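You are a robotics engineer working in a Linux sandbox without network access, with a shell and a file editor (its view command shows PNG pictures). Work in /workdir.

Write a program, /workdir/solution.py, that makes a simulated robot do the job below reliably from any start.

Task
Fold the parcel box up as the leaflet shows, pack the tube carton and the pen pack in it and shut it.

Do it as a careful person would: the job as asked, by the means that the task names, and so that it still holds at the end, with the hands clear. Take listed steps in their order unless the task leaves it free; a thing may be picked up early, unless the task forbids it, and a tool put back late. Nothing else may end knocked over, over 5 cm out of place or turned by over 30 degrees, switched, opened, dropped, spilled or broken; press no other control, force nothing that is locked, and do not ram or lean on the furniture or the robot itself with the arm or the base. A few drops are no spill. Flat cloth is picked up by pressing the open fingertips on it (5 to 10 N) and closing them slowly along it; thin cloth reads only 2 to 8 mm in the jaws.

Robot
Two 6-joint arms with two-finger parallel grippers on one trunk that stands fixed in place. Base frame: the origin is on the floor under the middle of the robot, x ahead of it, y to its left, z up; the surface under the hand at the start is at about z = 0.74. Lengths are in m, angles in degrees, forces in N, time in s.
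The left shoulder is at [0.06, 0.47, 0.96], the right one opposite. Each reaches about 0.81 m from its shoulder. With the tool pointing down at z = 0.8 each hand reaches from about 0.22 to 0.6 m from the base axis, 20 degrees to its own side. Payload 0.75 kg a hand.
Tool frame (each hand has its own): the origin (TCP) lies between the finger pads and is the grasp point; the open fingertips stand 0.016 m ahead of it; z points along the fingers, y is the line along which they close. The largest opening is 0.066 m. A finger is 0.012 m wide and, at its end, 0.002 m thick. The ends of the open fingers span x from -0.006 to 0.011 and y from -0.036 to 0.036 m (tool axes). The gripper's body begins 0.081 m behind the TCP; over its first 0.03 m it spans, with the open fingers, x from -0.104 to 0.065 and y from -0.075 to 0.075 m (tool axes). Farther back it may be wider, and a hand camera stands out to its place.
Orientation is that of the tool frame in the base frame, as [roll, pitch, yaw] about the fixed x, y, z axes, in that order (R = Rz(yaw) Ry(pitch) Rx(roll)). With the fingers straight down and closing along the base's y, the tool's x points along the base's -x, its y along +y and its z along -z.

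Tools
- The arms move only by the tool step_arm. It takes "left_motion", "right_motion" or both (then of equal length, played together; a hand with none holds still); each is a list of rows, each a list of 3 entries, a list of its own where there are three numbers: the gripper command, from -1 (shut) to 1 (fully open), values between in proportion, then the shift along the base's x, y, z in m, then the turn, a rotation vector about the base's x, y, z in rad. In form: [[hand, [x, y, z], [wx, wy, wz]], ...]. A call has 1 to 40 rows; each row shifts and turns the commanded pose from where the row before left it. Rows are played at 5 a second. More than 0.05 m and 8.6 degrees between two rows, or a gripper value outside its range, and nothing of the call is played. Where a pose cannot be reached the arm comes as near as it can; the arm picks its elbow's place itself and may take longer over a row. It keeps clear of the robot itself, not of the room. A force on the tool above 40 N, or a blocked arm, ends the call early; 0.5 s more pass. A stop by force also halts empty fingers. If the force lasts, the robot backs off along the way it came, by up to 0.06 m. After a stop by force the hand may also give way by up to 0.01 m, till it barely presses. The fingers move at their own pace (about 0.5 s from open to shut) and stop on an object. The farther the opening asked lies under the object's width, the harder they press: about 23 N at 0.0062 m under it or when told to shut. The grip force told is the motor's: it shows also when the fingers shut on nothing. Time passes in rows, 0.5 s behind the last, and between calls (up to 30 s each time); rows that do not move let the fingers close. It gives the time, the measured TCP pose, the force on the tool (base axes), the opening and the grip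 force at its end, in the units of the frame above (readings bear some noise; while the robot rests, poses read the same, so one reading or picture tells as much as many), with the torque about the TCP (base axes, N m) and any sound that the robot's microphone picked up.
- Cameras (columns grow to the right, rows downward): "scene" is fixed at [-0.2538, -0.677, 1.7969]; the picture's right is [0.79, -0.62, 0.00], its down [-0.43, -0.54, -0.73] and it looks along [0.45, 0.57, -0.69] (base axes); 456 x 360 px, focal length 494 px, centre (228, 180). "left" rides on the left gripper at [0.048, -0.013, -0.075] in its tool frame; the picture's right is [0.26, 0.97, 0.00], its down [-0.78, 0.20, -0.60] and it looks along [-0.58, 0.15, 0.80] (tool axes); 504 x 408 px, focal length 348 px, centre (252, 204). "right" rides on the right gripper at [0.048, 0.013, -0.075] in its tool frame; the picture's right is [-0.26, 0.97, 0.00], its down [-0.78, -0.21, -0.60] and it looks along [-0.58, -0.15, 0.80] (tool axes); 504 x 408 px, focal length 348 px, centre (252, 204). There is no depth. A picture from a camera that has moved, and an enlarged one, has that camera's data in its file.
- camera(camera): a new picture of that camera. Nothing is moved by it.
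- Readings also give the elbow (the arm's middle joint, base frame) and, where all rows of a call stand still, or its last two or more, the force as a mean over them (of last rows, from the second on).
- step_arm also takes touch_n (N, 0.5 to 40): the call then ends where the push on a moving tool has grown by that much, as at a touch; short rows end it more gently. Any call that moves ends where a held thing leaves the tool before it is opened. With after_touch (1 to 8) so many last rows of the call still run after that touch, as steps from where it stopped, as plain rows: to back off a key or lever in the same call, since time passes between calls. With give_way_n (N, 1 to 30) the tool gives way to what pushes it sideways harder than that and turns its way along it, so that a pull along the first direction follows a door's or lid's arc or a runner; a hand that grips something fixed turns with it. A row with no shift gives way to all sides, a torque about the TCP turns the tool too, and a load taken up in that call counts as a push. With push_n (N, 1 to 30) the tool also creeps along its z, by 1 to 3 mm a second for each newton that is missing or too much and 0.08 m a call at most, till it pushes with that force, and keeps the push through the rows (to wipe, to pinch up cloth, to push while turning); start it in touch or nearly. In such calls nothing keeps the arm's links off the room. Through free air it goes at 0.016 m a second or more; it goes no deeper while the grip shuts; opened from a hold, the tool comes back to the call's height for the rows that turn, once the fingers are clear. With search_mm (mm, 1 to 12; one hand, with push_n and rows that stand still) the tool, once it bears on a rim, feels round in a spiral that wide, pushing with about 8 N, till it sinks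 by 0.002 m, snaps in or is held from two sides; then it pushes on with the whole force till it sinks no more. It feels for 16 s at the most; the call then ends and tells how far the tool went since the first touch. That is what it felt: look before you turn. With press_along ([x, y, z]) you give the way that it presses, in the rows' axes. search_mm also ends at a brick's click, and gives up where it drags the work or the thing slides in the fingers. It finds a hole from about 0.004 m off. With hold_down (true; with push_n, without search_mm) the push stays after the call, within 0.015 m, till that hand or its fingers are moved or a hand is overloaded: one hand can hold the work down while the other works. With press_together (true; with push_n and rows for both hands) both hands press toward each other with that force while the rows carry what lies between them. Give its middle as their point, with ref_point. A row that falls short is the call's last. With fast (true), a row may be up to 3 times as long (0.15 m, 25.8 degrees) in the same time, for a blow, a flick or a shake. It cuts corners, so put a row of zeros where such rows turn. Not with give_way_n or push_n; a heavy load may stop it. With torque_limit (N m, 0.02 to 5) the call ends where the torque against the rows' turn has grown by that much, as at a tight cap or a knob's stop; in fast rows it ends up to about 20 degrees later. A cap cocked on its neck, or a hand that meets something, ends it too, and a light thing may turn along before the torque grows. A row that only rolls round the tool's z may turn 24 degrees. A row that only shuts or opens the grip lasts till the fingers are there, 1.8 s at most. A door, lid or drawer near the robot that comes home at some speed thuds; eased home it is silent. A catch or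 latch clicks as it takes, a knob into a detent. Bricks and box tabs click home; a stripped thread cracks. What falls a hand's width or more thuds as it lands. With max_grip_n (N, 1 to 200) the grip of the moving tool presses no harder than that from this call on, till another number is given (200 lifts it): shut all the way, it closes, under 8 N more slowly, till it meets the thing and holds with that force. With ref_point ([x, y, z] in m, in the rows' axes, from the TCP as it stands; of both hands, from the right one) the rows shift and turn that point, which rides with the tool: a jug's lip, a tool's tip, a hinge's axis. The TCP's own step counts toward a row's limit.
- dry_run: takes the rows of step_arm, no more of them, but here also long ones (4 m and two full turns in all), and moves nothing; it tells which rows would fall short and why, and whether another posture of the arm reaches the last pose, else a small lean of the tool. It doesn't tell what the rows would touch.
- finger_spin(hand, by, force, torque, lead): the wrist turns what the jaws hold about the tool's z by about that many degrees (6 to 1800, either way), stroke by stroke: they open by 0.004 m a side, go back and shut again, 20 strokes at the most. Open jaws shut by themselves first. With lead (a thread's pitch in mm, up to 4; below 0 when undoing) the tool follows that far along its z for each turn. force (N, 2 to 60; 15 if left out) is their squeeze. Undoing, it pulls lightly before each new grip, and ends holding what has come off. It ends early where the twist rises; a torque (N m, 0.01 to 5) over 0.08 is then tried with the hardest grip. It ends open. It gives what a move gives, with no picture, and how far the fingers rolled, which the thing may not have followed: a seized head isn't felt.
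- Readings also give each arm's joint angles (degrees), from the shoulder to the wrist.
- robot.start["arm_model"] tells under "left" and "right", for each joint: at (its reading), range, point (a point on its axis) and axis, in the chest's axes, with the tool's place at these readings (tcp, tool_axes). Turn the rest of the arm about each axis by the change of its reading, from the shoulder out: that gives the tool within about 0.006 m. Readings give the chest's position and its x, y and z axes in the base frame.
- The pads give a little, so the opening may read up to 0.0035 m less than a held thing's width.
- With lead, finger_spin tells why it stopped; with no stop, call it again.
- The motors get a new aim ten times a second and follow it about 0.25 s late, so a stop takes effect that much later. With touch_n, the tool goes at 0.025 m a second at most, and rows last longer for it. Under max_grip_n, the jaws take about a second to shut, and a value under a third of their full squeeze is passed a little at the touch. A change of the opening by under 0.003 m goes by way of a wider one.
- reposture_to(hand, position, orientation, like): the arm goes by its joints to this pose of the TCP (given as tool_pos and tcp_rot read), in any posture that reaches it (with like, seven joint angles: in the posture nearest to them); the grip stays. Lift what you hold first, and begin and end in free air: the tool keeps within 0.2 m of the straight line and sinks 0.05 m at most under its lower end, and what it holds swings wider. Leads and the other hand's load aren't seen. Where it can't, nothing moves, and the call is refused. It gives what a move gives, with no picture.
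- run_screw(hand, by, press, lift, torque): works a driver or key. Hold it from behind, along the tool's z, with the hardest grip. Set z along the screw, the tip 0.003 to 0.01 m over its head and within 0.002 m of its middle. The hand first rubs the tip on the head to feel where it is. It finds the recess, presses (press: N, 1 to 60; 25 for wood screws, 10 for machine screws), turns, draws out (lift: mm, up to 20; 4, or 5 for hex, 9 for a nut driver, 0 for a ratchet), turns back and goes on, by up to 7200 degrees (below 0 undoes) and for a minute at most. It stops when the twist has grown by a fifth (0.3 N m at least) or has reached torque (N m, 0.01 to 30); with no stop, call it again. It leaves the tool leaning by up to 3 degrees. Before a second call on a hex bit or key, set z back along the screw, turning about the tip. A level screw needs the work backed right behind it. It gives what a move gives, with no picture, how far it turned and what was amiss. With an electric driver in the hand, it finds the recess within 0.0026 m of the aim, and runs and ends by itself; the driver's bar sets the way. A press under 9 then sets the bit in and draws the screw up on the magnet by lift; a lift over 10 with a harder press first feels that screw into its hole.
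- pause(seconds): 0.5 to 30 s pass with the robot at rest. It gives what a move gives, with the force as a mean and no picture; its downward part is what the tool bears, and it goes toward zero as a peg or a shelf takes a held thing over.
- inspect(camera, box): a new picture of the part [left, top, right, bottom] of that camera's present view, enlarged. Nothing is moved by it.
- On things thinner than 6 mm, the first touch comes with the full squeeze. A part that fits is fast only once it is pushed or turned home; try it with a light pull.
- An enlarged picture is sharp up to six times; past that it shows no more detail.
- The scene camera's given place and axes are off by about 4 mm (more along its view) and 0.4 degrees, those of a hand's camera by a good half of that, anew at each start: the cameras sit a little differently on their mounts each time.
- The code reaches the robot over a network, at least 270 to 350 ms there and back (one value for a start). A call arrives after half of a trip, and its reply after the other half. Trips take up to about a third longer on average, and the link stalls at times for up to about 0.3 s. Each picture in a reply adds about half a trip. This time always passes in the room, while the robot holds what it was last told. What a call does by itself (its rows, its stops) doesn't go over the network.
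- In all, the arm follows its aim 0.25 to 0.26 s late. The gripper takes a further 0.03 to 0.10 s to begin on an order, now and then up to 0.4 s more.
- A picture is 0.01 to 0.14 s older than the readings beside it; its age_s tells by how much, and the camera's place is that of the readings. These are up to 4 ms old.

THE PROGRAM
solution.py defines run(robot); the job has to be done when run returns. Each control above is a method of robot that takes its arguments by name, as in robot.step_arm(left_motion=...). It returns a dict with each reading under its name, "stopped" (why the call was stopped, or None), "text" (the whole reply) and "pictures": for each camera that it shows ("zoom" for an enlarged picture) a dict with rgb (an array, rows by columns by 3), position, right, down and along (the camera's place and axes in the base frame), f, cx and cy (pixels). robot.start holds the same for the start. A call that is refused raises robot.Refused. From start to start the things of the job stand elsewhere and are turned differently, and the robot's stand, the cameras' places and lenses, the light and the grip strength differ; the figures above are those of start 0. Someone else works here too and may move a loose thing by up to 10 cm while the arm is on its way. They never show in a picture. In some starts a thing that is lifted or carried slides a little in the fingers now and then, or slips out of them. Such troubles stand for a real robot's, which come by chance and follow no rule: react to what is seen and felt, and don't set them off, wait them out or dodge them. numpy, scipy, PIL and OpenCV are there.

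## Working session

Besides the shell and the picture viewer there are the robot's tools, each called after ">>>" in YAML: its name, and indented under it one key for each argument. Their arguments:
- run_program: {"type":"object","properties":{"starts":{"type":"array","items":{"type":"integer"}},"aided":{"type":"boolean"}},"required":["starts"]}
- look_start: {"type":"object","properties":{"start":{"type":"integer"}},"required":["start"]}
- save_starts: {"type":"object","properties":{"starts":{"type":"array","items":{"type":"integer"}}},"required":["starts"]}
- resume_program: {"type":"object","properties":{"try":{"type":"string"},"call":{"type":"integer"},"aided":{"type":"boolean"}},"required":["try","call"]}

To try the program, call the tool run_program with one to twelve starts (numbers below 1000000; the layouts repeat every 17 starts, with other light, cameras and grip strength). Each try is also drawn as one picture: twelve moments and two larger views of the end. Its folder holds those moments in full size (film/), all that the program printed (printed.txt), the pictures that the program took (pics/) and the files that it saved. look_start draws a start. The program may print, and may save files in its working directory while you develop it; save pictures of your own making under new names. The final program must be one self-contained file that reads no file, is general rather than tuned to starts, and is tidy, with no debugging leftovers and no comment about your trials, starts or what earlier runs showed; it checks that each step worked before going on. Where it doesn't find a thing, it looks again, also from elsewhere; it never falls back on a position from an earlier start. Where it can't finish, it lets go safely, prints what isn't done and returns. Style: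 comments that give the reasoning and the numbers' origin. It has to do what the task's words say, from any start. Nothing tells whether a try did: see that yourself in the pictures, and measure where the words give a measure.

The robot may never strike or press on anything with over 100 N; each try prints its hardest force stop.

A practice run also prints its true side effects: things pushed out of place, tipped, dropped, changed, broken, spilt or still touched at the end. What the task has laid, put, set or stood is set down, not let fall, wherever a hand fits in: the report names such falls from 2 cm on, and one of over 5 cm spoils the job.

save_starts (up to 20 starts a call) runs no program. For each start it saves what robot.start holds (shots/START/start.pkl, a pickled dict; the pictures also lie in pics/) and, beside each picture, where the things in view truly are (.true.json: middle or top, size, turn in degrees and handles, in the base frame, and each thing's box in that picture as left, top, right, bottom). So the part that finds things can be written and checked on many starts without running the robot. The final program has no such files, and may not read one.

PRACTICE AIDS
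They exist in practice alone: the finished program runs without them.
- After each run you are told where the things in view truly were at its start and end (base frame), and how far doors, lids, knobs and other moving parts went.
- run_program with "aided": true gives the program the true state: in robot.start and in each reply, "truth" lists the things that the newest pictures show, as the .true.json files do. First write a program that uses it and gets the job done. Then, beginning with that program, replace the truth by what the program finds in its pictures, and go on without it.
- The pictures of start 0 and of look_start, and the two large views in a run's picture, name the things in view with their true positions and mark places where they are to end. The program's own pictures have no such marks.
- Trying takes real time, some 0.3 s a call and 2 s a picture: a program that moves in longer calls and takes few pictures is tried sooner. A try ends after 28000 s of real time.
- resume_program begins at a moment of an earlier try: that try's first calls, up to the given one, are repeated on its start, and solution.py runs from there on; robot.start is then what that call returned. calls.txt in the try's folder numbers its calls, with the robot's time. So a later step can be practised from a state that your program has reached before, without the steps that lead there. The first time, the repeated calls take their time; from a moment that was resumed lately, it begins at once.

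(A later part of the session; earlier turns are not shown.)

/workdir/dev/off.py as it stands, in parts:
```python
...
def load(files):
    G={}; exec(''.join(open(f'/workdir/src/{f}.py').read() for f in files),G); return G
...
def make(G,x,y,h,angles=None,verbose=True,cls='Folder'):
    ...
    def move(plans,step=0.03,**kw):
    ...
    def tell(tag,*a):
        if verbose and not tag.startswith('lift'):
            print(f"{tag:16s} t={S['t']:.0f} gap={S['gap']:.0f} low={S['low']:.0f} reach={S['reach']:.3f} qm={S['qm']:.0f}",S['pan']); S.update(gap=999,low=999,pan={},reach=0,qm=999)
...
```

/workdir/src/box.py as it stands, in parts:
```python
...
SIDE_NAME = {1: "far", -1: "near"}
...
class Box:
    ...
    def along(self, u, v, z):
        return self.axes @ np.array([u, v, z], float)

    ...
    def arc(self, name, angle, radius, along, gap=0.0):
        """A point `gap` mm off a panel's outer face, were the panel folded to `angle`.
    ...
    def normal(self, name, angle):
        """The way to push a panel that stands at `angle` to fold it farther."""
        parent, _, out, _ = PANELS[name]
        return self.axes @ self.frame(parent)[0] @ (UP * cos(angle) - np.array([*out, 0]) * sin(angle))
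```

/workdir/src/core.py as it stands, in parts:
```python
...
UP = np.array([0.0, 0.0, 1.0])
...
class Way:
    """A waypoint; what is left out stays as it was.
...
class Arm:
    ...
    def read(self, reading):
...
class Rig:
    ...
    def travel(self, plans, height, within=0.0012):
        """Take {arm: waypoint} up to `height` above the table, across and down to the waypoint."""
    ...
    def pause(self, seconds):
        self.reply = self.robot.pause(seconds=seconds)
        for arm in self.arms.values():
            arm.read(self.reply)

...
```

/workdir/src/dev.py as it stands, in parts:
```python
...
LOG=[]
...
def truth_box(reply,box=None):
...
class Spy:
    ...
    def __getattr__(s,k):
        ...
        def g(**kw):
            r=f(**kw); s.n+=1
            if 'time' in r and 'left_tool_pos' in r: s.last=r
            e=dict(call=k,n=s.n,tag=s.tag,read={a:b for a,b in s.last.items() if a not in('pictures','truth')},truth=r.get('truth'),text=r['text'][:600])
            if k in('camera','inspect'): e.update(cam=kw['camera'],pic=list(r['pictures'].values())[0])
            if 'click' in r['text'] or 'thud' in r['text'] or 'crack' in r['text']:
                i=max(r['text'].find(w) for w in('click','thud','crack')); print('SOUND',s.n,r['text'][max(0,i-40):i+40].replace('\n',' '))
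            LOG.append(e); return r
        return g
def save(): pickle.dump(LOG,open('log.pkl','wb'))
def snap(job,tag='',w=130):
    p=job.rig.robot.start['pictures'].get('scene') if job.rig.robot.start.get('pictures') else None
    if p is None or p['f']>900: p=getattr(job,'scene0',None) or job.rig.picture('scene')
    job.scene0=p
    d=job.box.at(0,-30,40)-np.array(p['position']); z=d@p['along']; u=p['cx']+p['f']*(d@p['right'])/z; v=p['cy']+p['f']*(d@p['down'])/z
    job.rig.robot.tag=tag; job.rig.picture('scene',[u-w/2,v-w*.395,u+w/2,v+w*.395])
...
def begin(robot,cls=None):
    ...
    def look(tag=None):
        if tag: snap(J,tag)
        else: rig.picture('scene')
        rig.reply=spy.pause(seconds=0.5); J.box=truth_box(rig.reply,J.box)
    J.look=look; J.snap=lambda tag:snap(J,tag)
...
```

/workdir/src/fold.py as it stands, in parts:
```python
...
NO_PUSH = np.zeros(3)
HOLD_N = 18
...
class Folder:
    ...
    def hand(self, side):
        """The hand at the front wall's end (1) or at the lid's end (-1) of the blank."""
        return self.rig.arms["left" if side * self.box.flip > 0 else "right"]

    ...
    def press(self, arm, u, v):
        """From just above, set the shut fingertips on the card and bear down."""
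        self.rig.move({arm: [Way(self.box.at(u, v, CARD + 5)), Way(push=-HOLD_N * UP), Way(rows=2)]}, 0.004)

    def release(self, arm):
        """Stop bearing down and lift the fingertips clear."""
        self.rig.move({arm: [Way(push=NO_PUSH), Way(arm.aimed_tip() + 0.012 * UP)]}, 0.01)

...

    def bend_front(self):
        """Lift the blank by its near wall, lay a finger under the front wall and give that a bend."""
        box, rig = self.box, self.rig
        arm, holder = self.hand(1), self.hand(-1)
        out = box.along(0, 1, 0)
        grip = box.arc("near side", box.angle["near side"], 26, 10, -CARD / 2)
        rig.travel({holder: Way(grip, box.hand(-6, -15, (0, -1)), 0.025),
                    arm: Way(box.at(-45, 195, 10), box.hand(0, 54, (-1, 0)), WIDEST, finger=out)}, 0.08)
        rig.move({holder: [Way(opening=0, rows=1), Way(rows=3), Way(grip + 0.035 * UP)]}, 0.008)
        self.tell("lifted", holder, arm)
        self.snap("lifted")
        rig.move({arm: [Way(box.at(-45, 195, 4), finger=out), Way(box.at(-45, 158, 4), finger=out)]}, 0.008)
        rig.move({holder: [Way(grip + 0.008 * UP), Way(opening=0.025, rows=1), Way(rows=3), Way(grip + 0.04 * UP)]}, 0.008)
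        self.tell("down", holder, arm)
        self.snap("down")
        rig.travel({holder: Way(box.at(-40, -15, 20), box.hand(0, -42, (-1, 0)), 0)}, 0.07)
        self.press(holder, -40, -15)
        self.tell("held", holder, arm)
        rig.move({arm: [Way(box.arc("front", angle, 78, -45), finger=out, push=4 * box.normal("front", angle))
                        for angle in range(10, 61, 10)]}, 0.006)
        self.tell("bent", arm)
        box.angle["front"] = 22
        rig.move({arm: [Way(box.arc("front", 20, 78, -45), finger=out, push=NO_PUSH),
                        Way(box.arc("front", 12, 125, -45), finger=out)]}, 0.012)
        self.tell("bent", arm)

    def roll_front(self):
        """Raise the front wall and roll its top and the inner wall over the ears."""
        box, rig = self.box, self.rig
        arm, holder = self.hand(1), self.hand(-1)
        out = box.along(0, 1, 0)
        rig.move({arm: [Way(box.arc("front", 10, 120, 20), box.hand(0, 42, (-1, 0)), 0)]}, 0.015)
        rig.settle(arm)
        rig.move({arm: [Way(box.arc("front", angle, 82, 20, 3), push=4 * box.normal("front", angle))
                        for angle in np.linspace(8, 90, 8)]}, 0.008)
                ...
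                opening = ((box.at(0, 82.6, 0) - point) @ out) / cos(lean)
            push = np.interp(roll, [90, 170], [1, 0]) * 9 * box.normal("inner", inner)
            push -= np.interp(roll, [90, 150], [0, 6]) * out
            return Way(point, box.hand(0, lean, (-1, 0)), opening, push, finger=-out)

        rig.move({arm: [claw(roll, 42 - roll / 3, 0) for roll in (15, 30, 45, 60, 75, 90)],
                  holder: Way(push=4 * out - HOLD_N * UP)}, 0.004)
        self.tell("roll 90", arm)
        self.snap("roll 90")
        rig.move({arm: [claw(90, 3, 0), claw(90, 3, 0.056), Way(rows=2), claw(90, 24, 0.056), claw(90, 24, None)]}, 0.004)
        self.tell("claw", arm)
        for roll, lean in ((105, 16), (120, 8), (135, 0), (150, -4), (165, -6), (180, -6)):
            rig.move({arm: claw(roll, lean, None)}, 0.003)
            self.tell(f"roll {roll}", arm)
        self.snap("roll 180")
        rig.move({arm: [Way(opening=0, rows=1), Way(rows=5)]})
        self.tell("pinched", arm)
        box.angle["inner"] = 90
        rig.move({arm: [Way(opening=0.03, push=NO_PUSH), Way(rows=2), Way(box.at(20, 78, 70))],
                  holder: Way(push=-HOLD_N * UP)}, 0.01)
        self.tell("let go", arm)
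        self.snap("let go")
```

```bash
cd /workdir && ls start0/pics runs/032_start1 runs/032_start1/film | head -60; cat runs/032_start1/printed.txt | cut -c1-220; tail -20 runs/032_start1/calls.txt | cut -c1-160; cat dev/off.py dev/vis.py dev/z.py dev/t.py; cat shots/1/pics/000_scene.true.json | head -c 5000
```

```text
runs/032_start1:
calls.txt
film
film.png
log.pkl
pics
printed.txt
solution.py

runs/032_start1/film:
00_259s.png
01_261s.png
02_277s.png
03_293s.png
04_309s.png
05_327s.png
06_363s.png
07_366s.png
08_388s.png
09_405s.png
10_427s.png
11_439s.png

start0/pics:
000_left.json
000_left.png
000_right.json
000_right.png
000_scene.json
000_scene.png
9 near front ear FS=77 FFE=-21 NS=67 NFE=159 @0.363,0.114,-270 l [-77.5  46.6  24.8] F[-0.9  1.3  0. ] w0.1
10 near front ear FS=77 FFE=-21 NS=66 NFE=92 @0.363,0.114,-270 l [-75.   91.9  26.9] F[ 2.3 -1.  -2.8] w0.1
16 far front ear FS=66 FFE=141 NS=66 NFE=92 @0.363,0.115,-270 l [74.7 52.2 30.8] F[-2.4  1.3  1. ] w0.1
17 far front ear FS=66 FFE=81 NS=66 NFE=92 @0.363,0.115,-270 l [71.1 96.8 29.8] F[-1.8 -0.2 -0.2] w0.1
25 near back ear FS=66 FFE=81 NS=66 NFE=92 @0.363,0.113,-270 r [-82.1 -53.5  24.9] F[-0.5 -2.8  0.5] w0.0
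26 near back ear FS=66 FFE=81 NS=66 NFE=92 NBE=nan @0.363,0.113,-270 r [ -72.3 -102.8   22.2] F[ 1.6  2.6 -2.4] w0.0
32 far back ear FS=66 FFE=81 FBE=133 NS=66 NFE=92 NBE=nan @0.363,0.113,-270 r [ 73.2 -55.9  30.6] F[-3.8 -4.4  1.2] w0.0
33 far back ear FS=66 FFE=81 FBE=77 NS=66 NFE=92 NBE=nan @0.363,0.113,-270 r [  69.6 -100.3   25. ] F[ 3.7  3.3 -2.3] w0.0
41 ears FS=nan FFE=81 FBE=nan NS=nan NFE=92 NBE=nan @0.364,0.112,-270
46 lifted FS=66 FFE=81 FBE=76 NS=58 NFE=92 NBE=91 @0.350,0.111,-268 r [-83.7  11.6  60.3] F[ 0.8  1.9 -1.7] w0.1 l [-24.7 177.2  37.8] F[-2.  -0.6  0.7] w66.0
49 down FS=66 FFE=81 FBE=76 NS=58 NFE=92 NBE=91 @0.351,0.097,-268 r [-83.   28.   66.9] F[ 1.   3.9 -1.9] w25.2 l [-23.7 156.6  29.7] F[-2.1  3.2  4.7] w65.8
53 held FS=66 FFE=81 FBE=76 NS=58 NFE=92 NBE=91 @0.351,0.097,-268 r [-23.9  -1.    5.9] F[-3.6 -7.  27.7] w0.0 l [-23.1 156.1  29.6] F[-0.3  2.5  4.4] w65.9
54 bent FS=66 FFE=81 FBE=76 NS=58 NFE=92 NBE=91 @0.351,0.097,-268 l [-26.5 113.6  97.9] F[-0.5 -0.1 -1.5] w65.7
55 bent FS=66 FFE=81 FBE=76 NS=59 NFE=92 NBE=91 @0.351,0.097,-268 l [-27.3 199.4  54.2] F[ 0.8 -0.9 -1.7] w65.7
59 front up FS=66 FFE=81 FBE=76 NS=59 NFE=92 NBE=91 @0.351,0.097,-268 l [16.3 79.8 81.4] F[-1.7  1.7  1. ] w0.0
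60 roll 90 FS=66 FFE=81 FBE=76 NS=59 NFE=92 NBE=91 @0.351,0.097,-268 l [15.4 51.8 34.7] F[-2.4  3.   0.3] w0.0
62 claw FS=66 FFE=81 FBE=76 NS=59 NFE=92 NBE=91 @0.351,0.097,-268 l [12.5 70.2 28.6] F[-2.5 -0.  -0.6] w44.3
63 roll 105 FS=66 FFE=81 FBE=76 NS=59 NFE=92 NBE=91 @0.351,0.098,-268 l [15.1 69.8 22.6] F[-1.5  2.2  0.8] w44.3
64 roll 120 FS=66 FFE=81 FBE=76 NS=59 NFE=92 NBE=91 @0.351,0.098,-268 l [15.2 69.1 19.6] F[-2.8  1.9  0.8] w37.3
65 roll 135 FS=66 FFE=81 FBE=76 NS=59 NFE=92 NBE=91 @0.351,0.098,-268 l [15.6 66.5 18.8] F[-1.5  2.7  0.6] w34.2
66 roll 150 FS=66 FFE=81 FBE=76 NS=59 NFE=92 NBE=91 @0.351,0.098,-268 l [17.2 66.4 17.8] F[-1.8  2.6  1.8] w25.1
67 roll 165 FS=66 FFE=81 FBE=76 NS=59 NFE=92 NBE=91 @0.351,0.098,-268 l [18.3 67.9 16.5] F[0.1 2.4 2. ] w20.2
68 roll 180 FS=66 FFE=81 FBE=76 NS=59 NFE=92 NBE=91 @0.351,0.098,-268 l [16.7 70.6 13.3] F[ 2.1 -1.7 -3.6] w8.5
70 pinched FS=66 FFE=81 FBE=76 NS=59 NFE=92 NBE=91 @0.351,0.098,-268 l [16.7 71.  13.5] F[ 3.2 -2.8 -3.8] w0.0
71 let go FS=66 FFE=81 FBE=76 NS=59 NFE=92 NBE=91 @0.352,0.098,-268 l [18.  81.3 64.7] F[-0.6  0.4 -1.8] w30.5
146 397.7 s step_arm
147 401.9 s step_arm
148 404.9 s step_arm
149 405.2 s camera
150 406.8 s pause
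151 408.5 s step_arm
152 414.6 s step_arm
153 419.0 s step_arm
154 419.4 s inspect
155 422.9 s step_arm
156 424.7 s step_arm
157 426.8 s step_arm
158 428.3 s step_arm
159 429.9 s step_arm
160 431.3 s step_arm
161 432.8 s step_arm
162 433.1 s inspect
163 435.3 s step_arm
164 438.1 s step_arm
165 438.5 s inspect
"""offline reach / clearance check: python3 dev/off.py x y headingdeg 'code using J' files..."""
import sys,numpy as np
from scipy.spatial import cKDTree
def load(files):
    G={}; exec(''.join(open(f'/workdir/src/{f}.py').read() for f in files),G); return G
def boxpts(x0,x1,y0,y1,b0,b1,d=7):
    g=lambda a,b:np.linspace(a,b,max(2,int((b-a)/d)+1))
    P=np.stack(np.meshgrid(g(x0,x1),g(y0,y1),g(b0,b1),indexing='ij'),-1).reshape(-1,3)
    return P[(P==[x0,y0,b0]).any(1)|(P==[x1,y1,b1]).any(1)]
FIN=np.array([(x*min(5+b*.305,27),y,b) for b in np.arange(0,93,4.) for x in(-1,-.5,0,.5,1) for y in(max(0,(b-8)*.11),min(2+b*.445,26))])
def body(name):
    c=-13 if name=='left' else 13
    return np.vstack([boxpts(-37,20,-77,77,92,120),boxpts(43,66,c-20,c+20,87,110),boxpts(-110,-60,-22,22,115,160),boxpts(-60,43,-22,22,120,150),boxpts(-30,30,-30,30,150,230)])
BODY={n:body(n) for n in('left','right')}
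def cloud(arm):
    w=max(arm.opening,0)*500; F=np.vstack([FIN+[0,w,0],(FIN+[0,w,0])*[1,-1,1]]); P=np.vstack([F,BODY[arm.name]])
    return arm.aim_p+((P*[1,1,-1]+[0,0,16])/1e3)@arm.aim_R.T,P[:,2]
def make(G,x,y,h,angles=None,verbose=True,cls='Folder'):
    import cv2
    from scipy.spatial.transform import Rotation
    start={}
    for n in('left','right'):
        p=G['PARK'][n];R=G['DOWN'];q=G['inverse'](n,p,R); q=q*[-1,1,1,-1,1,-1] if n=='left' else q
        start.update({n+'_tool_pos':p,n+'_tcp_rot':Rotation.from_matrix(R).as_euler('xyz',degrees=True),n+'_joint angles':np.degrees(np.insert(q,2,0)),n+'_ft_force':[0,0,0],n+'_grip_width':.066})
    class Rb: pass
    rb=Rb();rb.start=start; rig=G['Rig'](rb); box=G['Box'](x,y,np.radians(h)); box.angle.update(angles or {})
    J=G[cls](rig,box); S=dict(gap=999,low=999,t=0,pan={},reach=0,qm=999); J.S=S
    def panels():
        out={}
        for n,(_,_,_,o) in G['PANELS'].items():
            R,t=box.frame(n); out[n]=(R,t,np.array(o,np.float32))
        return out
    def move(plans,step=0.03,**kw):
        tr={}
        for arm,ways in plans.items():
            tr[arm]=[]; old=arm.row
            def row(p,R,o,f,arm=arm,old=old): r=old(p,R,o,f); tr[arm].append((p,R,o)); return r
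            arm.row=row
            try: arm.rows([ways] if isinstance(ways,G['Way']) else ways,step)
            finally: del arm.row
        n=max(map(len,tr.values())); S['t']+=n*.2+.85*((n+39)//40)
        if verbose:
          PN=panels()
          for i in range(n):
            for arm in tr:
                arm.aim_p,arm.aim_R,arm.opening=tr[arm][min(i,len(tr[arm])-1)]
                q=G['inverse'](arm.name,arm.aim_p,arm.aim_R); S['qm']=min(S['qm'],np.degrees(np.minimum(q-G['JOINT_RANGE'][:,0],G['JOINT_RANGE'][:,1]-q).min()))
                S['reach']=max(S['reach'],np.linalg.norm(arm.aim_p-arm.aim_R[:,2]*G['WRIST_TO_TCP']-G['SHOULDER'][arm.name]))
            C=[cloud(a) for a in rig.arms.values()]
            S['gap']=min(S['gap'],cKDTree(C[0][0]).query(C[1][0])[0].min()*1e3)
            for (P,b),nm in zip(C,'LR'):
                S['low']=min(S['low'],(P[b>60,2].min()-.74)*1e3)
                L=box.local(P)
                for k,(R,t,o) in PN.items():
                    if abs(R[2,2]-1)<1e-6 and abs(t[2])<1e-6: continue
                    X=(L-t)@R; lo,hi=o.min(0),o.max(0)
                    d=np.linalg.norm(np.c_[np.maximum(0,np.maximum(lo-X[:,:2],X[:,:2]-hi)),np.maximum(0,abs(X[:,2]-1.3)-1.3)],axis=1)
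                    j=d.argmin()
                    if d[j]<6 and d[j]<=S['pan'].get(nm+' '+k,(99,))[0]: S['pan'][nm+' '+k]=(round(d[j]),int(b[j]))
        for arm in tr: arm.p,arm.R,arm.width=arm.aim_p,arm.aim_R,max(arm.opening,0)
    rig.move=move; rig.settle=lambda *a,**k:None; rig.pause=lambda t:S.update(t=S['t']+t)
    def tell(tag,*a):
        if verbose and not tag.startswith('lift'):
            print(f"{tag:16s} t={S['t']:.0f} gap={S['gap']:.0f} low={S['low']:.0f} reach={S['reach']:.3f} qm={S['qm']:.0f}",S['pan']); S.update(gap=999,low=999,pan={},reach=0,qm=999)
    J.tell=tell; J.look=lambda *a,**k:None; J.snap=lambda *a,**k:None
    return J
import cv2
from scipy import ndimage
CARD=0.0026
HALF=[(0,176),(32,176),(34,179),(66,179),(68,176),(85.7,176),(88.5,133.3),(88.7,126.6),(92.8,126.6),(92.8,87),(91.3,81.3),(91.3,78.5),(94.5,78.5),(94.5,136.3),(124.3,136.3),(134.5,116.6),(134.5,78.5),(136.2,78.5),(136.2,-79),(134.3,-79),(134.3,-111),(124.3,-130.7),(94.4,-130.7),(94.4,-79),(91.2,-79),(91.2,-127.5),(86.8,-127.5),(86.8,-133.5),(93.5,-135),(101.5,-140.5),(109,-148),(116.5,-159.5),(123.5,-173.7),(123.5,-258.7),(87,-272.6),(87,-279.5),(81.8,-279.5),(70.3,-316),(0,-316)]
OUTLINE=np.array(HALF+[(-u,v) for u,v in HALF[-2:0:-1]])/1e3   # clockwise
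SLOTS=[np.array([(a,72.3),(b,72.3),(b,77),(a,77)])/1e3 for a,b in((32,68.7),(-68.7,-32))]
def edge_samples(polys,step=0.004):
    P=[];N=[]
    for poly in polys:
        for a,b in zip(poly,np.roll(poly,-1,0)):
            L=np.linalg.norm(b-a); t=(b-a)/L
            n=int(L/step)
            if L<0.004: continue
            for k in range(max(n,1)):
                P.append(a+(b-a)*(k+.5)/max(n,1)); N.append([-t[1],t[0]])
    return np.array(P),np.array(N)
EP,EN=edge_samples([OUTLINE]+SLOTS)
def cam_of(pic):
    R=np.stack([pic['right'],pic['down'],pic['along']],1)
    return np.array(pic['position'],float),Rot.from_matrix(R).as_matrix()
def project(pic,pose,P):
    d=(P-pose[0])@pose[1]
    z=np.maximum(d[...,2],1e-3)
    return np.stack([pic['cx']-.5+pic['f']*d[...,0]/z,pic['cy']-.5+pic['f']*d[...,1]/z],-1)
def bil(img,q):
    return cv2.remap(img,q[...,0].astype(np.float32),q[...,1].astype(np.float32),cv2.INTER_LINEAR,borderMode=cv2.BORDER_REPLICATE)
def tanness(rgb):
    a=rgb.astype(np.float32); return a[...,0]-a[...,2]
def fit_flat(pic,pose,o,B,ranges=(40,40,25,25,15,10,6,4,3,3),prior=(0.01,0.06)):
    f=cv2.GaussianBlur(tanness(pic['rgb']),(0,0),0.8); H,W=f.shape
    dark=(pic['rgb'].max(2)<85).astype(np.uint8)
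    big=cv2.dilate(cv2.morphologyEx(dark,cv2.MORPH_OPEN,np.ones((13,13),np.uint8)),np.ones((9,9),np.uint8)).astype(np.float32)
    P=o+np.c_[EP,np.full(len(EP),CARD)]@B.T; N=np.c_[EN,np.zeros(len(EN))]@B.T; T=np.cross(N,[0,0,1])
    # where the side face is hidden the visible edge is the top one, too
    x=np.zeros(6); at=lambda x:(pose[0]+x[:3],Rv(x[3:])@pose[1])
    for rg in ranges:
        c=at(x); q=project(pic,c,P); t=project(pic,c,P+T*1e-4)-q; t/=np.linalg.norm(t,axis=1)[:,None]+1e-12
        n=np.c_[t[:,1],-t[:,0]]; n*=np.sign(((project(pic,c,P+N*1e-4)-q)*n).sum(1))[:,None]
        s=np.arange(-rg-1,rg+1.1,0.5); Q=q[:,None]+n[:,None]*s[None,:,None]
        v=bil(f,Q); g=v[:,:-4]-v[:,4:]; ss=s[2:-2]
        bad=(bil(big,Q)[:,2:-2]>0)|(Q[:,2:-2,0]<2)|(Q[:,2:-2,0]>W-3)|(Q[:,2:-2,1]<2)|(Q[:,2:-2,1]>H-3)
        g[bad]=0; gs=np.minimum(g,25)+0.1*g; k=(gs*np.exp(-(ss/rg)**2*.7)).argmax(1); i=np.arange(len(k))
        ok=(g[i,k]>10)&(((P-c[0])@c[1][:,2])>0.02)
        kk=np.clip(k[:,None]+np.arange(-3,4),0,len(ss)-1); w=np.maximum(g[i[:,None],kk],0)**2+1e-9; d=(w*ss[kk]).sum(1)/w.sum(1)
        tgt=((q*n).sum(1)+d)[ok]; res=lambda x:(project(pic,at(x),P[ok])*n[ok]).sum(1)-tgt
        pw=np.r_[[1/prior[0]]*3,[1/prior[1]]*3]
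        for it in range(5):
            r=res(x); J=np.stack([(res(x+np.eye(6)[j]*1e-5)-r)/1e-5 for j in range(6)],1)
            sg=max(rg/4,0.5); w=1/(1+(r/sg)**2)/(sg*3)**2
            A=J.T@(J*w[:,None])+np.diag(pw**2); x=x-np.linalg.solve(A,J.T@(w*r)+pw**2*x)
    r=res(x)
    return at(x),x,(abs(r)<1).sum(),ok.sum(),np.sqrt(np.diag(np.linalg.inv(A)))
def draw_flat(pic,pose,o,B,col=(255,0,255),im=None):
    im=pic['rgb'].copy() if im is None else im
    P=o+np.c_[EP,np.full(len(EP),CARD)]@B.T
    for q in project(pic,pose,P):
        if abs(q).max()<2000: cv2.circle(im,(int(round(q[0])),int(round(q[1]))),1,col,-1)
    return im
import sys,pickle,glob
sys.path.insert(0,'/workdir/dev');from mont import mont
L=pickle.load(open(sorted(glob.glob(f'/workdir/runs/{int(sys.argv[1]):03d}_*'))[int(sys.argv[5]) if len(sys.argv)>5 else 0]+'/log.pkl','rb'))
L=[e for e in L if e['call']=='inspect']; L=eval('L'+(sys.argv[2] if len(sys.argv)>2 else ''))
mont([e['pic']['rgb'] for e in L],'/workdir/m.png',int(sys.argv[3]) if len(sys.argv)>3 else 3,float(sys.argv[4]) if len(sys.argv)>4 else .8,[e['tag'] for e in L])
import sys;sys.path.insert(0,'dev')
from off import *
G=load(['core','box','fold'])
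J=make(G,.361,.112,90,{'near side':80,'far side':80,'near front ear':85,'far front ear':85,'near back ear':85,'far back ear':85})
J.bend_front();J.roll_front()
{"time_s": 0.0, "things": [{"name": "parcel box", "centre": [0.424, 0.027, 0.741], "size": [0.183, 0.163, 0.003], "yaw": 172.0, "tilt": 0, "foot_top_z": [0.74, 0.743], "box": [240, 176, 277, 213]}, {"name": "tube carton", "centre": [0.349, 0.321, 0.749], "size": [0.085, 0.055, 0.019], "yaw": -64.0, "tilt": 0, "foot_top_z": [0.74, 0.759], "box": [181, 143, 206, 162]}, {"name": "parcel box inside", "top": [0.424, 0.025, 0.743], "size": [0.156, 0.126], "yaw": 172.0}, {"name": "pen pack", "centre": [0.441, -0.358, 0.749], "size": [0.142, 0.04, 0.018], "yaw": 44.0, "tilt": 0, "foot_top_z": [0.74, 0.758], "box": [297, 249, 318, 291]}, {"name": "parcel box right front ear", "centre": [0.326, 0.148, 0.741], "handles": [[0.333, 0.169, 0.741]], "moves": "turns", "axis": [0.99, -0.13, 0.0], "pivot": [0.321, 0.119, 0.741], "now": -0.0, "shut_open": [90.0, 0.0], "box": [201, 177, 212, 189]}, {"name": "parcel box inner wall", "centre": [0.445, 0.181, 0.741], "handles": [[0.447, 0.195, 0.741]], "moves": "turns", "axis": [0.99, -0.13, 0.0], "pivot": [0.442, 0.159, 0.741], "now": 0.0, "shut_open": [90.0, 0.0], "box": [208, 161, 250, 177]}, {"name": "parcel box wall top", "centre": [0.442, 0.156, 0.741], "moves": "turns", "axis": [0.99, -0.13, 0.0], "pivot": [0.441, 0.152, 0.741], "now": -0.0, "shut_open": [90.0, 0.0]}, {"name": "parcel box front wall", "centre": [0.438, 0.13, 0.741], "moves": "turns", "axis": [0.99, -0.13, 0.0], "pivot": [0.435, 0.108, 0.741], "now": -0.0, "shut_open": [90.0, 0.0], "box": [210, 169, 254, 182]}, {"name": "parcel box right lid wing", "centre": [0.294, -0.164, 0.741], "handles": [[0.281, -0.172, 0.741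]], "moves": "turns", "axis": [0.13, 0.99, 0.0], "pivot": [0.311, -0.163, 0.741], "now": 0.0, "shut_open": [90.0, 0.0], "box": [230, 229, 251, 259]}, {"name": "parcel box lid", "centre": [0.398, -0.175, 0.741], "moves": "turns", "axis": [-0.99, 0.13, 0.0], "pivot": [0.408, -0.099, 0.741], "now": 0.0, "shut_open": [90.0, 0.0], "box": [237, 213, 300, 261]}, {"name": "parcel box back wall", "centre": [0.411, -0.077, 0.741], "moves": "turns", "axis": [-0.99, 0.13, 0.0], "pivot": [0.414, -0.054, 0.741], "now": -0.0, "shut_open": [90.0, 0.0], "box": [242, 204, 282, 224]}, {"name": "parcel box left front ear", "centre": [0.552, 0.117, 0.741], "handles": [[0.545, 0.141, 0.741]], "moves": "turns", "axis": [0.99, -0.13, 0.0], "pivot": [0.549, 0.089, 0.741], "now": -0.0, "shut_open": [90.0, 0.0], "box": [263, 165, 270, 174]}, {"name": "parcel box lid flap", "centre": [0.385, -0.269, 0.741], "handles": [[0.384, -0.279, 0.741]], "moves": "turns", "axis": [-0.99, 0.13, 0.0], "pivot": [0.388, -0.251, 0.741], "now": 0.0, "shut_open": [90.0, 0.0], "box": [253, 246, 300, 268]}, {"name": "parcel box left lid wing", "centre": [0.501, -0.191, 0.741], "handles": [[0.511, -0.203, 0.741]], "moves": "turns", "axis": [-0.13, -0.99, 0.0], "pivot": [0.484, -0.186, 0.741], "now": 0.0, "shut_open": [90.0, 0.0], "box": [282, 214, 306, 244]}, {"name": "parcel box left side", "centre": [0.538, 0.012, 0.741], "moves": "turns", "axis": [-0.13, -0.99, 0.0], "pivot": [0.515, 0.015, 0.741], "now": 0.0, "shut_open": [90.0, 0.0], "box": [261, 172, 288, 203]}, {"name": "parcel box left back ear", "centre": [0.524, -0.091, 0.741], "handles": [[0.512, -0.109, 0.741]], "moves": "turns", "axis": [-0.99, 0.13, 0.0], "pivot": [0.528, -0.066, 0.741], "now": 0.0, "shut_open": [90.0, 0.0], "box": [277, 201, 291, 214]}]}
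```

View /workdir/start0/pics/000_scene.png

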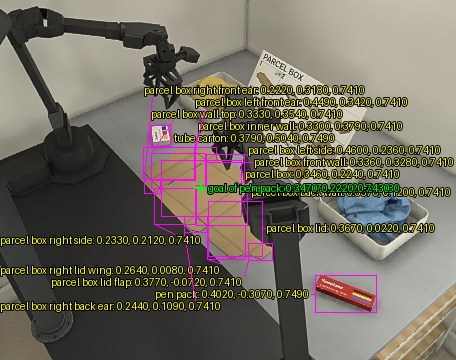

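```bash
cd /workdir && python3 -c "
import pickle
L=pickle.load(open('runs/032_start1/log.pkl','rb'))
for e in L[40:54]:
    T={t['name']:t for t in e['truth'] or []}
    b=T.get('parcel box'); iw=T.get('parcel box inner wall')
    print(e['n'],e['call'],b and (b['centre'],b['tilt'],b['foot_top_z']),iw and iw['centre'],e['read']['right_gripper_force'],e['read']['right_grip_width'])
"; sed -n 128,142p runs/032_start1/calls.txt; cat start0/pics/000_scene.json | head -c 600; ls pics | head; cat mk2.sh
```

```text
41 pause ([0.364, 0.112, 0.741], 0, [0.74, 0.743]) [0.363, 0.267, 0.742] 25.9 0.0
42 step_arm ([0.354, 0.112, 0.741], 0, [0.74, 0.743]) [0.352, 0.267, 0.742] 0.0 0.0248
43 step_arm ([0.35, 0.111, 0.741], 0, [0.74, 0.743]) [0.346, 0.267, 0.742] 0.1 0.0248
44 step_arm ([0.35, 0.111, 0.741], 0, [0.74, 0.743]) [0.346, 0.267, 0.742] 0.1 0.0248
45 step_arm ([0.35, 0.111, 0.741], 0, [0.74, 0.743]) [0.346, 0.267, 0.742] 0.0 0.0248
46 step_arm ([0.35, 0.111, 0.741], 0, [0.74, 0.743]) [0.346, 0.267, 0.742] 25.5 0.0001
47 inspect ([0.35, 0.111, 0.741], 0, [0.74, 0.743]) [0.346, 0.267, 0.742] 25.5 0.0001
48 step_arm ([0.351, 0.098, 0.742], 0, [0.74, 0.743]) [0.345, 0.253, 0.741] 25.5 0.0001
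49 step_arm ([0.351, 0.097, 0.741], 0, [0.74, 0.743]) [0.345, 0.252, 0.741] 0.0 0.0252
50 inspect ([0.351, 0.097, 0.741], 0, [0.74, 0.743]) [0.345, 0.252, 0.741] 0.0 0.0252
51 step_arm ([0.351, 0.097, 0.741], 0, [0.74, 0.743]) [0.345, 0.252, 0.741] 25.9 0.0
52 step_arm ([0.351, 0.097, 0.741], 0, [0.74, 0.743]) [0.345, 0.252, 0.741] 25.4 0.0
53 step_arm ([0.351, 0.097, 0.741], 0, [0.74, 0.743]) [0.345, 0.252, 0.742] 26.0 0.0
54 step_arm ([0.351, 0.097, 0.741], 0, [0.74, 0.743]) [0.345, 0.252, 0.743] 25.4 0.0
128 361.9 s step_arm
129 363.1 s step_arm
130 363.5 s camera
131 364.1 s inspect
132 365.6 s pause
133 366.0 s camera
134 367.4 s pause
135 374.8 s step_arm
136 376.1 s step_arm
137 377.3 s step_arm
138 378.5 s step_arm
139 381.4 s step_arm
140 381.8 s inspect
141 384.1 s step_arm
142 387.8 s step_arm
{"position": [-0.2538, -0.677, 1.7969], "right": [0.7855, -0.6189, 0.0], "down": [-0.4262, -0.5409, -0.7251], "along": [0.4488, 0.5695, -0.6887], "f": 494.5, "cx": 228.0, "cy": 180.0, "age_s": 0.092}#!/bin/bash
cd /workdir/src; cat $(for f in "$@"; do echo $f.py; done) > ../solution.py; cd ..; python3 -m py_compile solution.py
```

```bash
cd /workdir
python3 - <<'E'
import re
s=open('src/dev.py').read()
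s=s.replace("            LOG.append(e); return r","            for t in r.get('truth') or []: KNOWN[t['name']]=t\n            LOG.append(e); return r")
s=s.replace("LOG=[]\n","LOG=[]; KNOWN={}\n")
s=s.replace("J.box=truth_box(rig.reply,J.box)","J.box=truth_box({'truth':list(KNOWN.values())},J.box)")
open('src/dev.py','w').write(s)
s=open('src/fold.py').read()
a=s.index("    def bend_front(self):"); b=s.index("    def roll_front(self):")
s=s[:a]+'''    def stand_sides(self):
        box, rig = self.box, self.rig
        arm, holder = self.hand(1), self.hand(-1)
        for s in (-1, 1):
            name = SIDE_NAME[s] + " side"
            out = box.along(s, 0, 0)

            def at(angle):
                return box.arc(name, angle, 33, 50) + 0.0017 * UP

            plans = {arm: Way(at(45), box.hand(0, 0, (0, -s)), 0.05, finger=out)}
            if s < 0:
                plans[holder] = Way(box.at(0, -10, 16), box.hand(0, -42, (-1, 0)), 0)
            rig.travel(plans, 0.07, within=0.002)
            if s < 0:
                self.press(holder, 0, -10)
            rig.move({arm: [Way(at(angle), finger=out, push=push * box.normal(name, angle))
                            for angle, push in ((65, 0), (80, 4), (93, 10))] + [Way(rows=2)]}, 0.004)
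            self.tell("stood", arm)
            rig.pause(8)
            rig.move({arm: [Way(at(angle), finger=out, push=NO_PUSH) for angle in (90, 60)]}, 0.004)
            self.tell("stood", arm)

    def pry(self, end, force, angles):
        """Lift the front (1) or the back (-1) end of the blank by friction on its cut edge."""
        box, rig = self.box, self.rig
        arm, holder = self.hand(end), self.hand(-end)
        name, length = ("front", 94.7) if end > 0 else ("back", 234.7)
        out, hold = box.along(0, end, 0), (0, -10 * end)

        def at(angle, more=0):
            return box.arc(name, angle, length + more, 0) + 0.0017 * UP

        plans = {arm: Way(at(0, 10) + 0.01 * UP, box.hand(0, 10 * end, (-1, 0)), 0.045, finger=out)}
        if not holder.push.any():
            plans[holder] = Way(box.at(*hold, 16), box.hand(0, -42 * end, (-1, 0)), 0)
        rig.travel(plans, 0.08)
        if holder in plans:
            self.press(holder, *hold)
        rig.move({arm: [Way(at(0, 5), finger=out), Way(push=-6 * UP)]}, 0.003)
        rig.move({arm: [Way(push=-5 * out - 6 * UP), Way(at(0), finger=out),
                        Way(push=-force * out - 6 * UP, rows=3), Way(push=-force * out, rows=3)],
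                  holder: [Way(rows=3), Way(push=force / 2 * out - HOLD_N * UP, rows=4)]}, 0.003)
        self.tell("pushed", arm, holder)
        for angle in angles:
            radial = box.normal(name, angle + 90)
            rig.move({arm: Way(at(angle), finger=out, push=force * radial + 300 / length * box.normal(name, angle))}, 0.003)
            self.tell(f"pry {angle}", arm)
        rig.move({arm: [Way(push=NO_PUSH), Way(at(angles[-1], 15), finger=out)], holder: Way(push=-HOLD_N * UP, rows=4)}, 0.004)
        self.tell("let go", arm)

'''+s[b:]
open('src/fold.py','w').write(s)
E
cat > src/x1.py <<'E'
def run(robot):
    J=begin(robot); rig=J.rig
    try:
        J.look(); J.box.angle.update({'near side':66,'far side':66,'near back ear':91,'far back ear':76})
        J.stand_sides(); J.pry(1,12,(12,24,36,48)); J.look(); J.tell('look'); J.roll_front()
    finally: save()
E
cat > dev/t.py <<'E'
import sys;sys.path.insert(0,'dev')
from off import *
G=load(['core','box','fold'])
J=make(G,.361,.112,90,{'near side':70,'far side':70,'near front ear':85,'far front ear':85,'near back ear':85,'far back ear':85})
J.stand_sides(); J.pry(1,12,(12,24,36,48)); J.box.angle['front']=20; J.roll_front()
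E
python3 dev/t.py | cut -c1-200; ./mk2.sh core box fold dev x1
```

```text
stood            t=13 gap=3 low=24 reach=0.526 qm=13 {'L near side': (0, 0)}
stood            t=23 gap=25 low=24 reach=0.388 qm=43 {'L near side': (0, 8)}
stood            t=40 gap=0 low=24 reach=0.502 qm=26 {'L far side': (0, 0)}
stood            t=50 gap=23 low=24 reach=0.494 qm=27 {'L far side': (0, 8)}
pushed           t=61 gap=38 low=24 reach=0.526 qm=13 {}
pry 12           t=63 gap=107 low=24 reach=0.345 qm=44 {}
pry 24           t=66 gap=103 low=24 reach=0.350 qm=47 {}
pry 36           t=68 gap=99 low=24 reach=0.357 qm=50 {}
pry 48           t=70 gap=94 low=24 reach=0.366 qm=51 {}
let go           t=73 gap=94 low=24 reach=0.526 qm=13 {}
front up         t=81 gap=107 low=24 reach=0.350 qm=37 {'L inner': (0, 0)}
roll 90          t=85 gap=19 low=24 reach=0.526 qm=13 {'L inner': (0, 0)}
claw             t=88 gap=4 low=24 reach=0.445 qm=37 {'L inner': (0, 4), 'L front': (0, 0)}
roll 105         t=90 gap=33 low=24 reach=0.399 qm=41 {'L front': (0, 0), 'L inner': (0, 8)}
roll 120         t=92 gap=15 low=24 reach=0.416 qm=38 {'L front': (0, 0), 'L inner': (0, 16), 'L top': (5, 20)}
roll 135         t=93 gap=5 low=24 reach=0.434 qm=36 {'L front': (0, 0), 'L top': (3, 20), 'L inner': (0, 20)}
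roll 150         t=94 gap=2 low=24 reach=0.442 qm=34 {'L front': (0, 0), 'L top': (2, 24), 'L inner': (0, 28)}
roll 165         t=96 gap=2 low=24 reach=0.444 qm=33 {'L front': (0, 0), 'L top': (1, 28), 'L inner': (0, 32)}
roll 180         t=97 gap=2 low=24 reach=0.443 qm=33 {'L front': (0, 0), 'L top': (1, 32), 'L inner': (0, 36)}
pinched          t=99 gap=4 low=24 reach=0.441 qm=33 {'L front': (0, 4), 'L top': (0, 32), 'L inner': (0, 32)}
let go           t=102 gap=4 low=24 reach=0.526 qm=13 {'L front': (2, 8), 'L top': (3, 32), 'L inner': (3, 0)}
```

```bash
cd /workdir && python3 - <<'E'
s=open('src/fold.py').read()
s=s.replace('''                return box.arc(name, angle, 33, 50) + 0.0017 * UP

            plans = {arm: Way(at(45), box.hand(0, 0, (0, -s)), 0.05, finger=out)}''','''                return box.arc(name, angle, 35, 55, 8)

            plans = {arm: Way(at(45), box.hand(0, 30, (-1, 0)), 0)}''')
s=s.replace('''Way(at(angle), finger=out, push=push * box.normal(name, angle))
                            for angle, push in ((65, 0), (80, 4), (93, 10))]''','''Way(at(angle), push=push * box.normal(name, angle))
                            for angle, push in ((65, 0), (80, 4), (93, 10))]''')
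s=s.replace("[Way(at(angle), finger=out, push=NO_PUSH) for angle in (90, 60)]","[Way(at(angle), push=NO_PUSH) for angle in (90, 60)]")
a=s.index("    def roll_front(self):")
t=s[a:].replace(", 20)",", 0)").replace(", 20, ",", 0, ").replace("(20, 78, 70)","(0, 78, 70)")
t=t.replace('''        self.snap("roll 90")
''','''        self.snap("roll 90")
        self.release(holder)
        rig.travel({holder: Way(box.at(0, -105, 16), box.hand(0, -30, (-1, 0)), 0)}, 0.03)
        self.press(holder, 0, -105)
        self.tell("moved", arm)
''')
s=s[:a]+t
open('src/fold.py','w').write(s)
E
python3 dev/t.py | cut -c1-200; ./mk2.sh core box fold dev x1
```

```text
stood            t=13 gap=70 low=24 reach=0.526 qm=13 {'L near side': (0, 0), 'L near front ear': (0, 24)}
stood            t=23 gap=70 low=24 reach=0.281 qm=37 {'L near side': (0, 20), 'L near front ear': (0, 24)}
stood            t=30 gap=42 low=24 reach=0.468 qm=27 {'L near side': (6, 0), 'L far side': (0, 0), 'L far front ear': (0, 24)}
stood            t=41 gap=70 low=24 reach=0.461 qm=28 {'L far side': (0, 20), 'L far front ear': (0, 24)}
pushed           t=48 gap=80 low=24 reach=0.526 qm=13 {}
pry 12           t=51 gap=107 low=24 reach=0.345 qm=44 {}
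pry 24           t=53 gap=103 low=24 reach=0.350 qm=47 {}
pry 36           t=55 gap=99 low=24 reach=0.357 qm=50 {}
pry 48           t=57 gap=94 low=24 reach=0.366 qm=51 {}
let go           t=60 gap=94 low=24 reach=0.526 qm=13 {}
front up         t=68 gap=107 low=24 reach=0.348 qm=38 {'L inner': (0, 0)}
roll 90          t=73 gap=19 low=24 reach=0.526 qm=13 {'L inner': (0, 0)}
moved            t=80 gap=5 low=24 reach=0.526 qm=13 {'L inner': (0, 4)}
claw             t=83 gap=58 low=49 reach=0.431 qm=40 {'L inner': (0, 4), 'L front': (0, 0)}
roll 105         t=85 gap=100 low=49 reach=0.383 qm=43 {'L front': (0, 0), 'L inner': (0, 8)}
roll 120         t=86 gap=85 low=49 reach=0.401 qm=40 {'L front': (0, 0), 'L inner': (0, 16), 'L top': (5, 20)}
roll 135         t=88 gap=74 low=49 reach=0.420 qm=38 {'L front': (0, 0), 'L top': (3, 20), 'L inner': (0, 20)}
roll 150         t=89 gap=69 low=49 reach=0.428 qm=36 {'L front': (0, 4), 'L top': (2, 24), 'L inner': (0, 28)}
roll 165         t=91 gap=69 low=49 reach=0.430 qm=35 {'L front': (0, 0), 'L top': (1, 28), 'L inner': (0, 32)}
roll 180         t=92 gap=70 low=49 reach=0.429 qm=35 {'L front': (0, 0), 'L top': (1, 32), 'L inner': (0, 36)}
pinched          t=94 gap=73 low=49 reach=0.427 qm=35 {'L front': (0, 4), 'L top': (0, 32), 'L inner': (0, 32)}
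let go           t=97 gap=73 low=49 reach=0.477 qm=24 {'L front': (2, 8), 'L top': (3, 32), 'L inner': (3, 0)}
```

```bash
cd /workdir && python3 - <<'E'
s=open('src/fold.py').read()
s=s.replace('''        self.release(holder)
        rig.travel({holder: Way(box.at(0, -105, 16)''','''        rig.move({holder: [Way(push=NO_PUSH), Way(box.at(0, -20, 14)), Way(box.at(0, -70, 50))]}, 0.01)
        rig.travel({holder: Way(box.at(0, -105, 16)''')
open('src/fold.py','w').write(s)
E
python3 dev/t.py | cut -c1-200 | sed -n 12,14p; ./mk2.sh core box fold dev x1
```

```text
roll 90          t=73 gap=19 low=24 reach=0.526 qm=13 {'L inner': (0, 0)}
moved            t=81 gap=19 low=24 reach=0.526 qm=13 {'L inner': (0, 4)}
claw             t=84 gap=58 low=49 reach=0.431 qm=40 {'L inner': (0, 4), 'L front': (0, 0)}
```

>>> resume_program:
  try: "032_start1"
  call: 134
  aided: true

```text
start 1: the program crashed; ended at 465 s after 38 calls; force stops 0; side effects: none; picture: runs/033_start1/film.png
truly, at the start (base frame, m): parcel box middle [0.424, 0.027, 0.741], turned 172.0 degrees; tube carton middle [0.349, 0.321, 0.749], turned -64.0 degrees; parcel box inside top [0.424, 0.025, 0.743], turned 172.0 degrees; pen pack middle [0.441, -0.358, 0.749], turned 44.0 degrees; parcel box right front ear middle [0.326, 0.148, 0.741], turned to -0.0 degrees (shut 90.0, open 0.0); parcel box inner wall middle [0.445, 0.181, 0.741], turned to 0.0 degrees (shut 90.0, open 0.0); parcel box wall top middle [0.442, 0.156, 0.741], turned to -0.0 degrees (shut 90.0, open 0.0); parcel box front wall middle [0.438, 0.13, 0.741], turned to -0.0 degrees (shut 90.0, open 0.0); parcel box right lid wing middle [0.294, -0.164, 0.741], turned to 0.0 degrees (shut 90.0, open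 0.0); parcel box lid middle [0.398, -0.175, 0.741], turned to 0.0 degrees (shut 90.0, open 0.0); parcel box back wall middle [0.411, -0.077, 0.741], turned to -0.0 degrees (shut 90.0, open 0.0); parcel box left front ear middle [0.552, 0.117, 0.741], turned to -0.0 degrees (shut 90.0, open 0.0); parcel box lid flap middle [0.385, -0.269, 0.741], turned to 0.0 degrees (shut 90.0, open 0.0); parcel box left lid wing middle [0.501, -0.191, 0.741], turned to 0.0 degrees (shut 90.0, open 0.0); parcel box left side middle [0.538, 0.012, 0.741], turned to 0.0 degrees (shut 90.0, open 0.0); parcel box left back ear middle [0.524, -0.091, 0.741], turned to 0.0 degrees (shut 90.0, open 0.0)
truly, at the end (base frame, m): parcel box middle [0.371, 0.067, 0.741], turned 180.0 degrees; tube carton middle [0.401, 0.518, 0.749], turned 1.0 degrees; parcel box inside top [0.371, 0.065, 0.743], turned 180.0 degrees; pen pack middle [0.441, -0.358, 0.749], turned 44.0 degrees; parcel box front wall middle [0.371, 0.171, 0.742], turned to 0.1 degrees (shut 90.0, open 0.0); parcel box wall top middle [0.371, 0.197, 0.742], turned to -0.0 degrees (shut 90.0, open 0.0); parcel box right front ear middle [0.292, 0.144, 0.776], turned to 91.9 degrees (shut 90.0, open 0.0); parcel box left front ear middle [0.451, 0.15, 0.776], turned to 78.8 degrees (shut 90.0, open 0.0); parcel box inner wall middle [0.371, 0.222, 0.742], turned to 0.0 degrees (shut 90.0, open 0.0); parcel box left side middle [0.475, 0.066, 0.76], turned to 56.8 degrees (shut 90.0, open 0.0); parcel box back wall middle [0.37, -0.037, 0.742], turned to 0.0 degrees (shut 90.0, open 0.0); parcel box right side middle [0.267, 0.067, 0.761], turned to 58.7 degrees (shut 90.0, open 0.0); parcel box right back ear middle [0.289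, -0.011, 0.774], turned to 90.9 degrees (shut 90.0, open 0.0); parcel box left back ear middle [0.453, -0.018, 0.774], turned to 76.2 degrees (shut 90.0, open 0.0); parcel box lid middle [0.37, -0.136, 0.742], turned to -0.0 degrees (shut 90.0, open 0.0); parcel box left lid wing middle [0.474, -0.14, 0.742], turned to 0.0 degrees (shut 90.0, open 0.0)
truly, parts that move: parcel box right front ear turns from 90 (shut) to 0 (open) degrees: -0 at the start, -14.8 to 159.6 on the way, 91.9 at the end; parcel box inner wall turns from 90 (shut) to 0 (open) degrees: 0 at the start, 0 to 0.1 on the way, 0 at the end; parcel box wall top turns from 90 (shut) to 0 (open) degrees: -0 at the start, -0 to -0 on the way, -0 at the end; parcel box front wall turns from 90 (shut) to 0 (open) degrees: -0 at the start, -0 to 0.2 on the way, 0.1 at the end; parcel box right lid wing turns from 90 (shut) to 0 (open) degrees: 0 at the start, 0 to 0 on the way, 0 at the end; parcel box lid turns from 90 (shut) to 0 (open) degrees: 0 at the start, -0.2 to 0 on the way, -0 at the end; parcel box back wall turns from 90 (shut) to 0 (open) degrees: -0 at the start, -0 to 0.2 on the way, 0 at the end; parcel box left front ear turns from 90 (shut) to 0 (open) degrees: -0 at the start, -22.8 to 140.8 on the way, 78.8 at the end
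8 stood FS=66 FFE=81 FBE=76 NS=92 NFE=92 NBE=91 @0.370,0.112,89 l [-97.2  51.3  41.1] F[-8.5  1.7 -1.2] w0.0
10 stood FS=66 FFE=81 FBE=76 NS=46 NFE=92 NBE=91 @0.371,0.112,89 l [-129.9   51.8   27.1] F[-2.3  1.9  5.5] w0.0
15 stood FS=57 FFE=79 FBE=76 NS=58 NFE=92 NBE=91 @0.370,0.112,89 l [87.3 42.9 44.2] F[ 0.9 -1.2 -2.1] w0.0
17 stood FS=57 FFE=79 FBE=76 NS=58 NFE=92 NBE=91 @0.370,0.112,89 l [127.6  56.   45.1] F[-3.   1.4  2. ] w0.0
23 pushed FS=57 FFE=79 FBE=76 NS=59 NFE=92 NBE=91 @0.369,0.093,-270 l [-11.2 154.4   6.2] F[-2.1  0.1  1.3] w45.1 r [-14.4  18.5   9.5] F[-0.5 -2.5  0.7] w0.0
24 pry 12 FS=57 FFE=79 FBE=76 NS=59 NFE=92 NBE=91 @0.369,0.093,-270 l [-13.4 153.3  26.3] F[ 1.2 -0.4 -1.9] w45.1
25 pry 24 FS=57 FFE=79 FBE=76 NS=59 NFE=92 NBE=91 @0.369,0.093,-270 l [-11.4 146.7  45.2] F[ 0.1 -0.3 -2.7] w45.1
26 pry 36 FS=57 FFE=79 FBE=76 NS=59 NFE=92 NBE=91 @0.369,0.093,-270 l [-12.6 139.9  60.5] F[-0.1  0.6 -1.9] w45.1
27 pry 48 FS=57 FFE=79 FBE=76 NS=59 NFE=92 NBE=91 @0.369,0.093,-270 l [-15.3 128.8  70.7] F[ 1.   0.3 -1.5] w45.1
28 let go FS=57 FFE=79 FBE=76 NS=59 NFE=92 NBE=91 @0.369,0.093,-270 l [ -4.8 154.4  85.3] F[ 1.3 -1.3 -1. ] w45.1
30 look FS=57 FFE=79 FBE=76 NS=59 NFE=92 NBE=91 @0.369,0.093,-270
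34 front up FS=57 FFE=79 FBE=76 NS=59 NFE=92 NBE=91 @0.369,0.093,-270 l [-2.1 80.2 82.8] F[-1.7  1.2  1.2] w0.0
35 roll 90 FS=57 FFE=79 FBE=76 NS=59 NFE=92 NBE=91 @0.369,0.093,-270 l [-0.4 48.6 38.9] F[-1.9  4.   5.3] w0.0
Traceback (most recent call last):
  File "solution.py", line 756, in run
    J.stand_sides(); J.pry(1,12,(12,24,36,48)); J.look(); J.tell('look'); J.roll_front()
                                                                          ~~~~~~~~~~~~^^
  File "solution.py", line 669, in roll_front
    rig.move({holder: [Way(push=NO_PUSH), Way(box.at(0, -20, 14)), Way(box.at(0, -70, 50))]}, 0.01)
    ~~~~~~~~^^^^^^^^^^^^^^^^^^^^^^^^^^^^^^^^^^^^^^^^^^^^^^^^^^^^^^^^^^^^^^^^^^^^^^^^^^^^^^^^^^^^^^^
  File "solution.py", line 263, in move
    raise Trouble(self.reply["stopped"])
<run_path>.Trouble: stopped in row 12 (right hand): the arm was blocked (hand on something outside); the commanded pose is now the measured one
```

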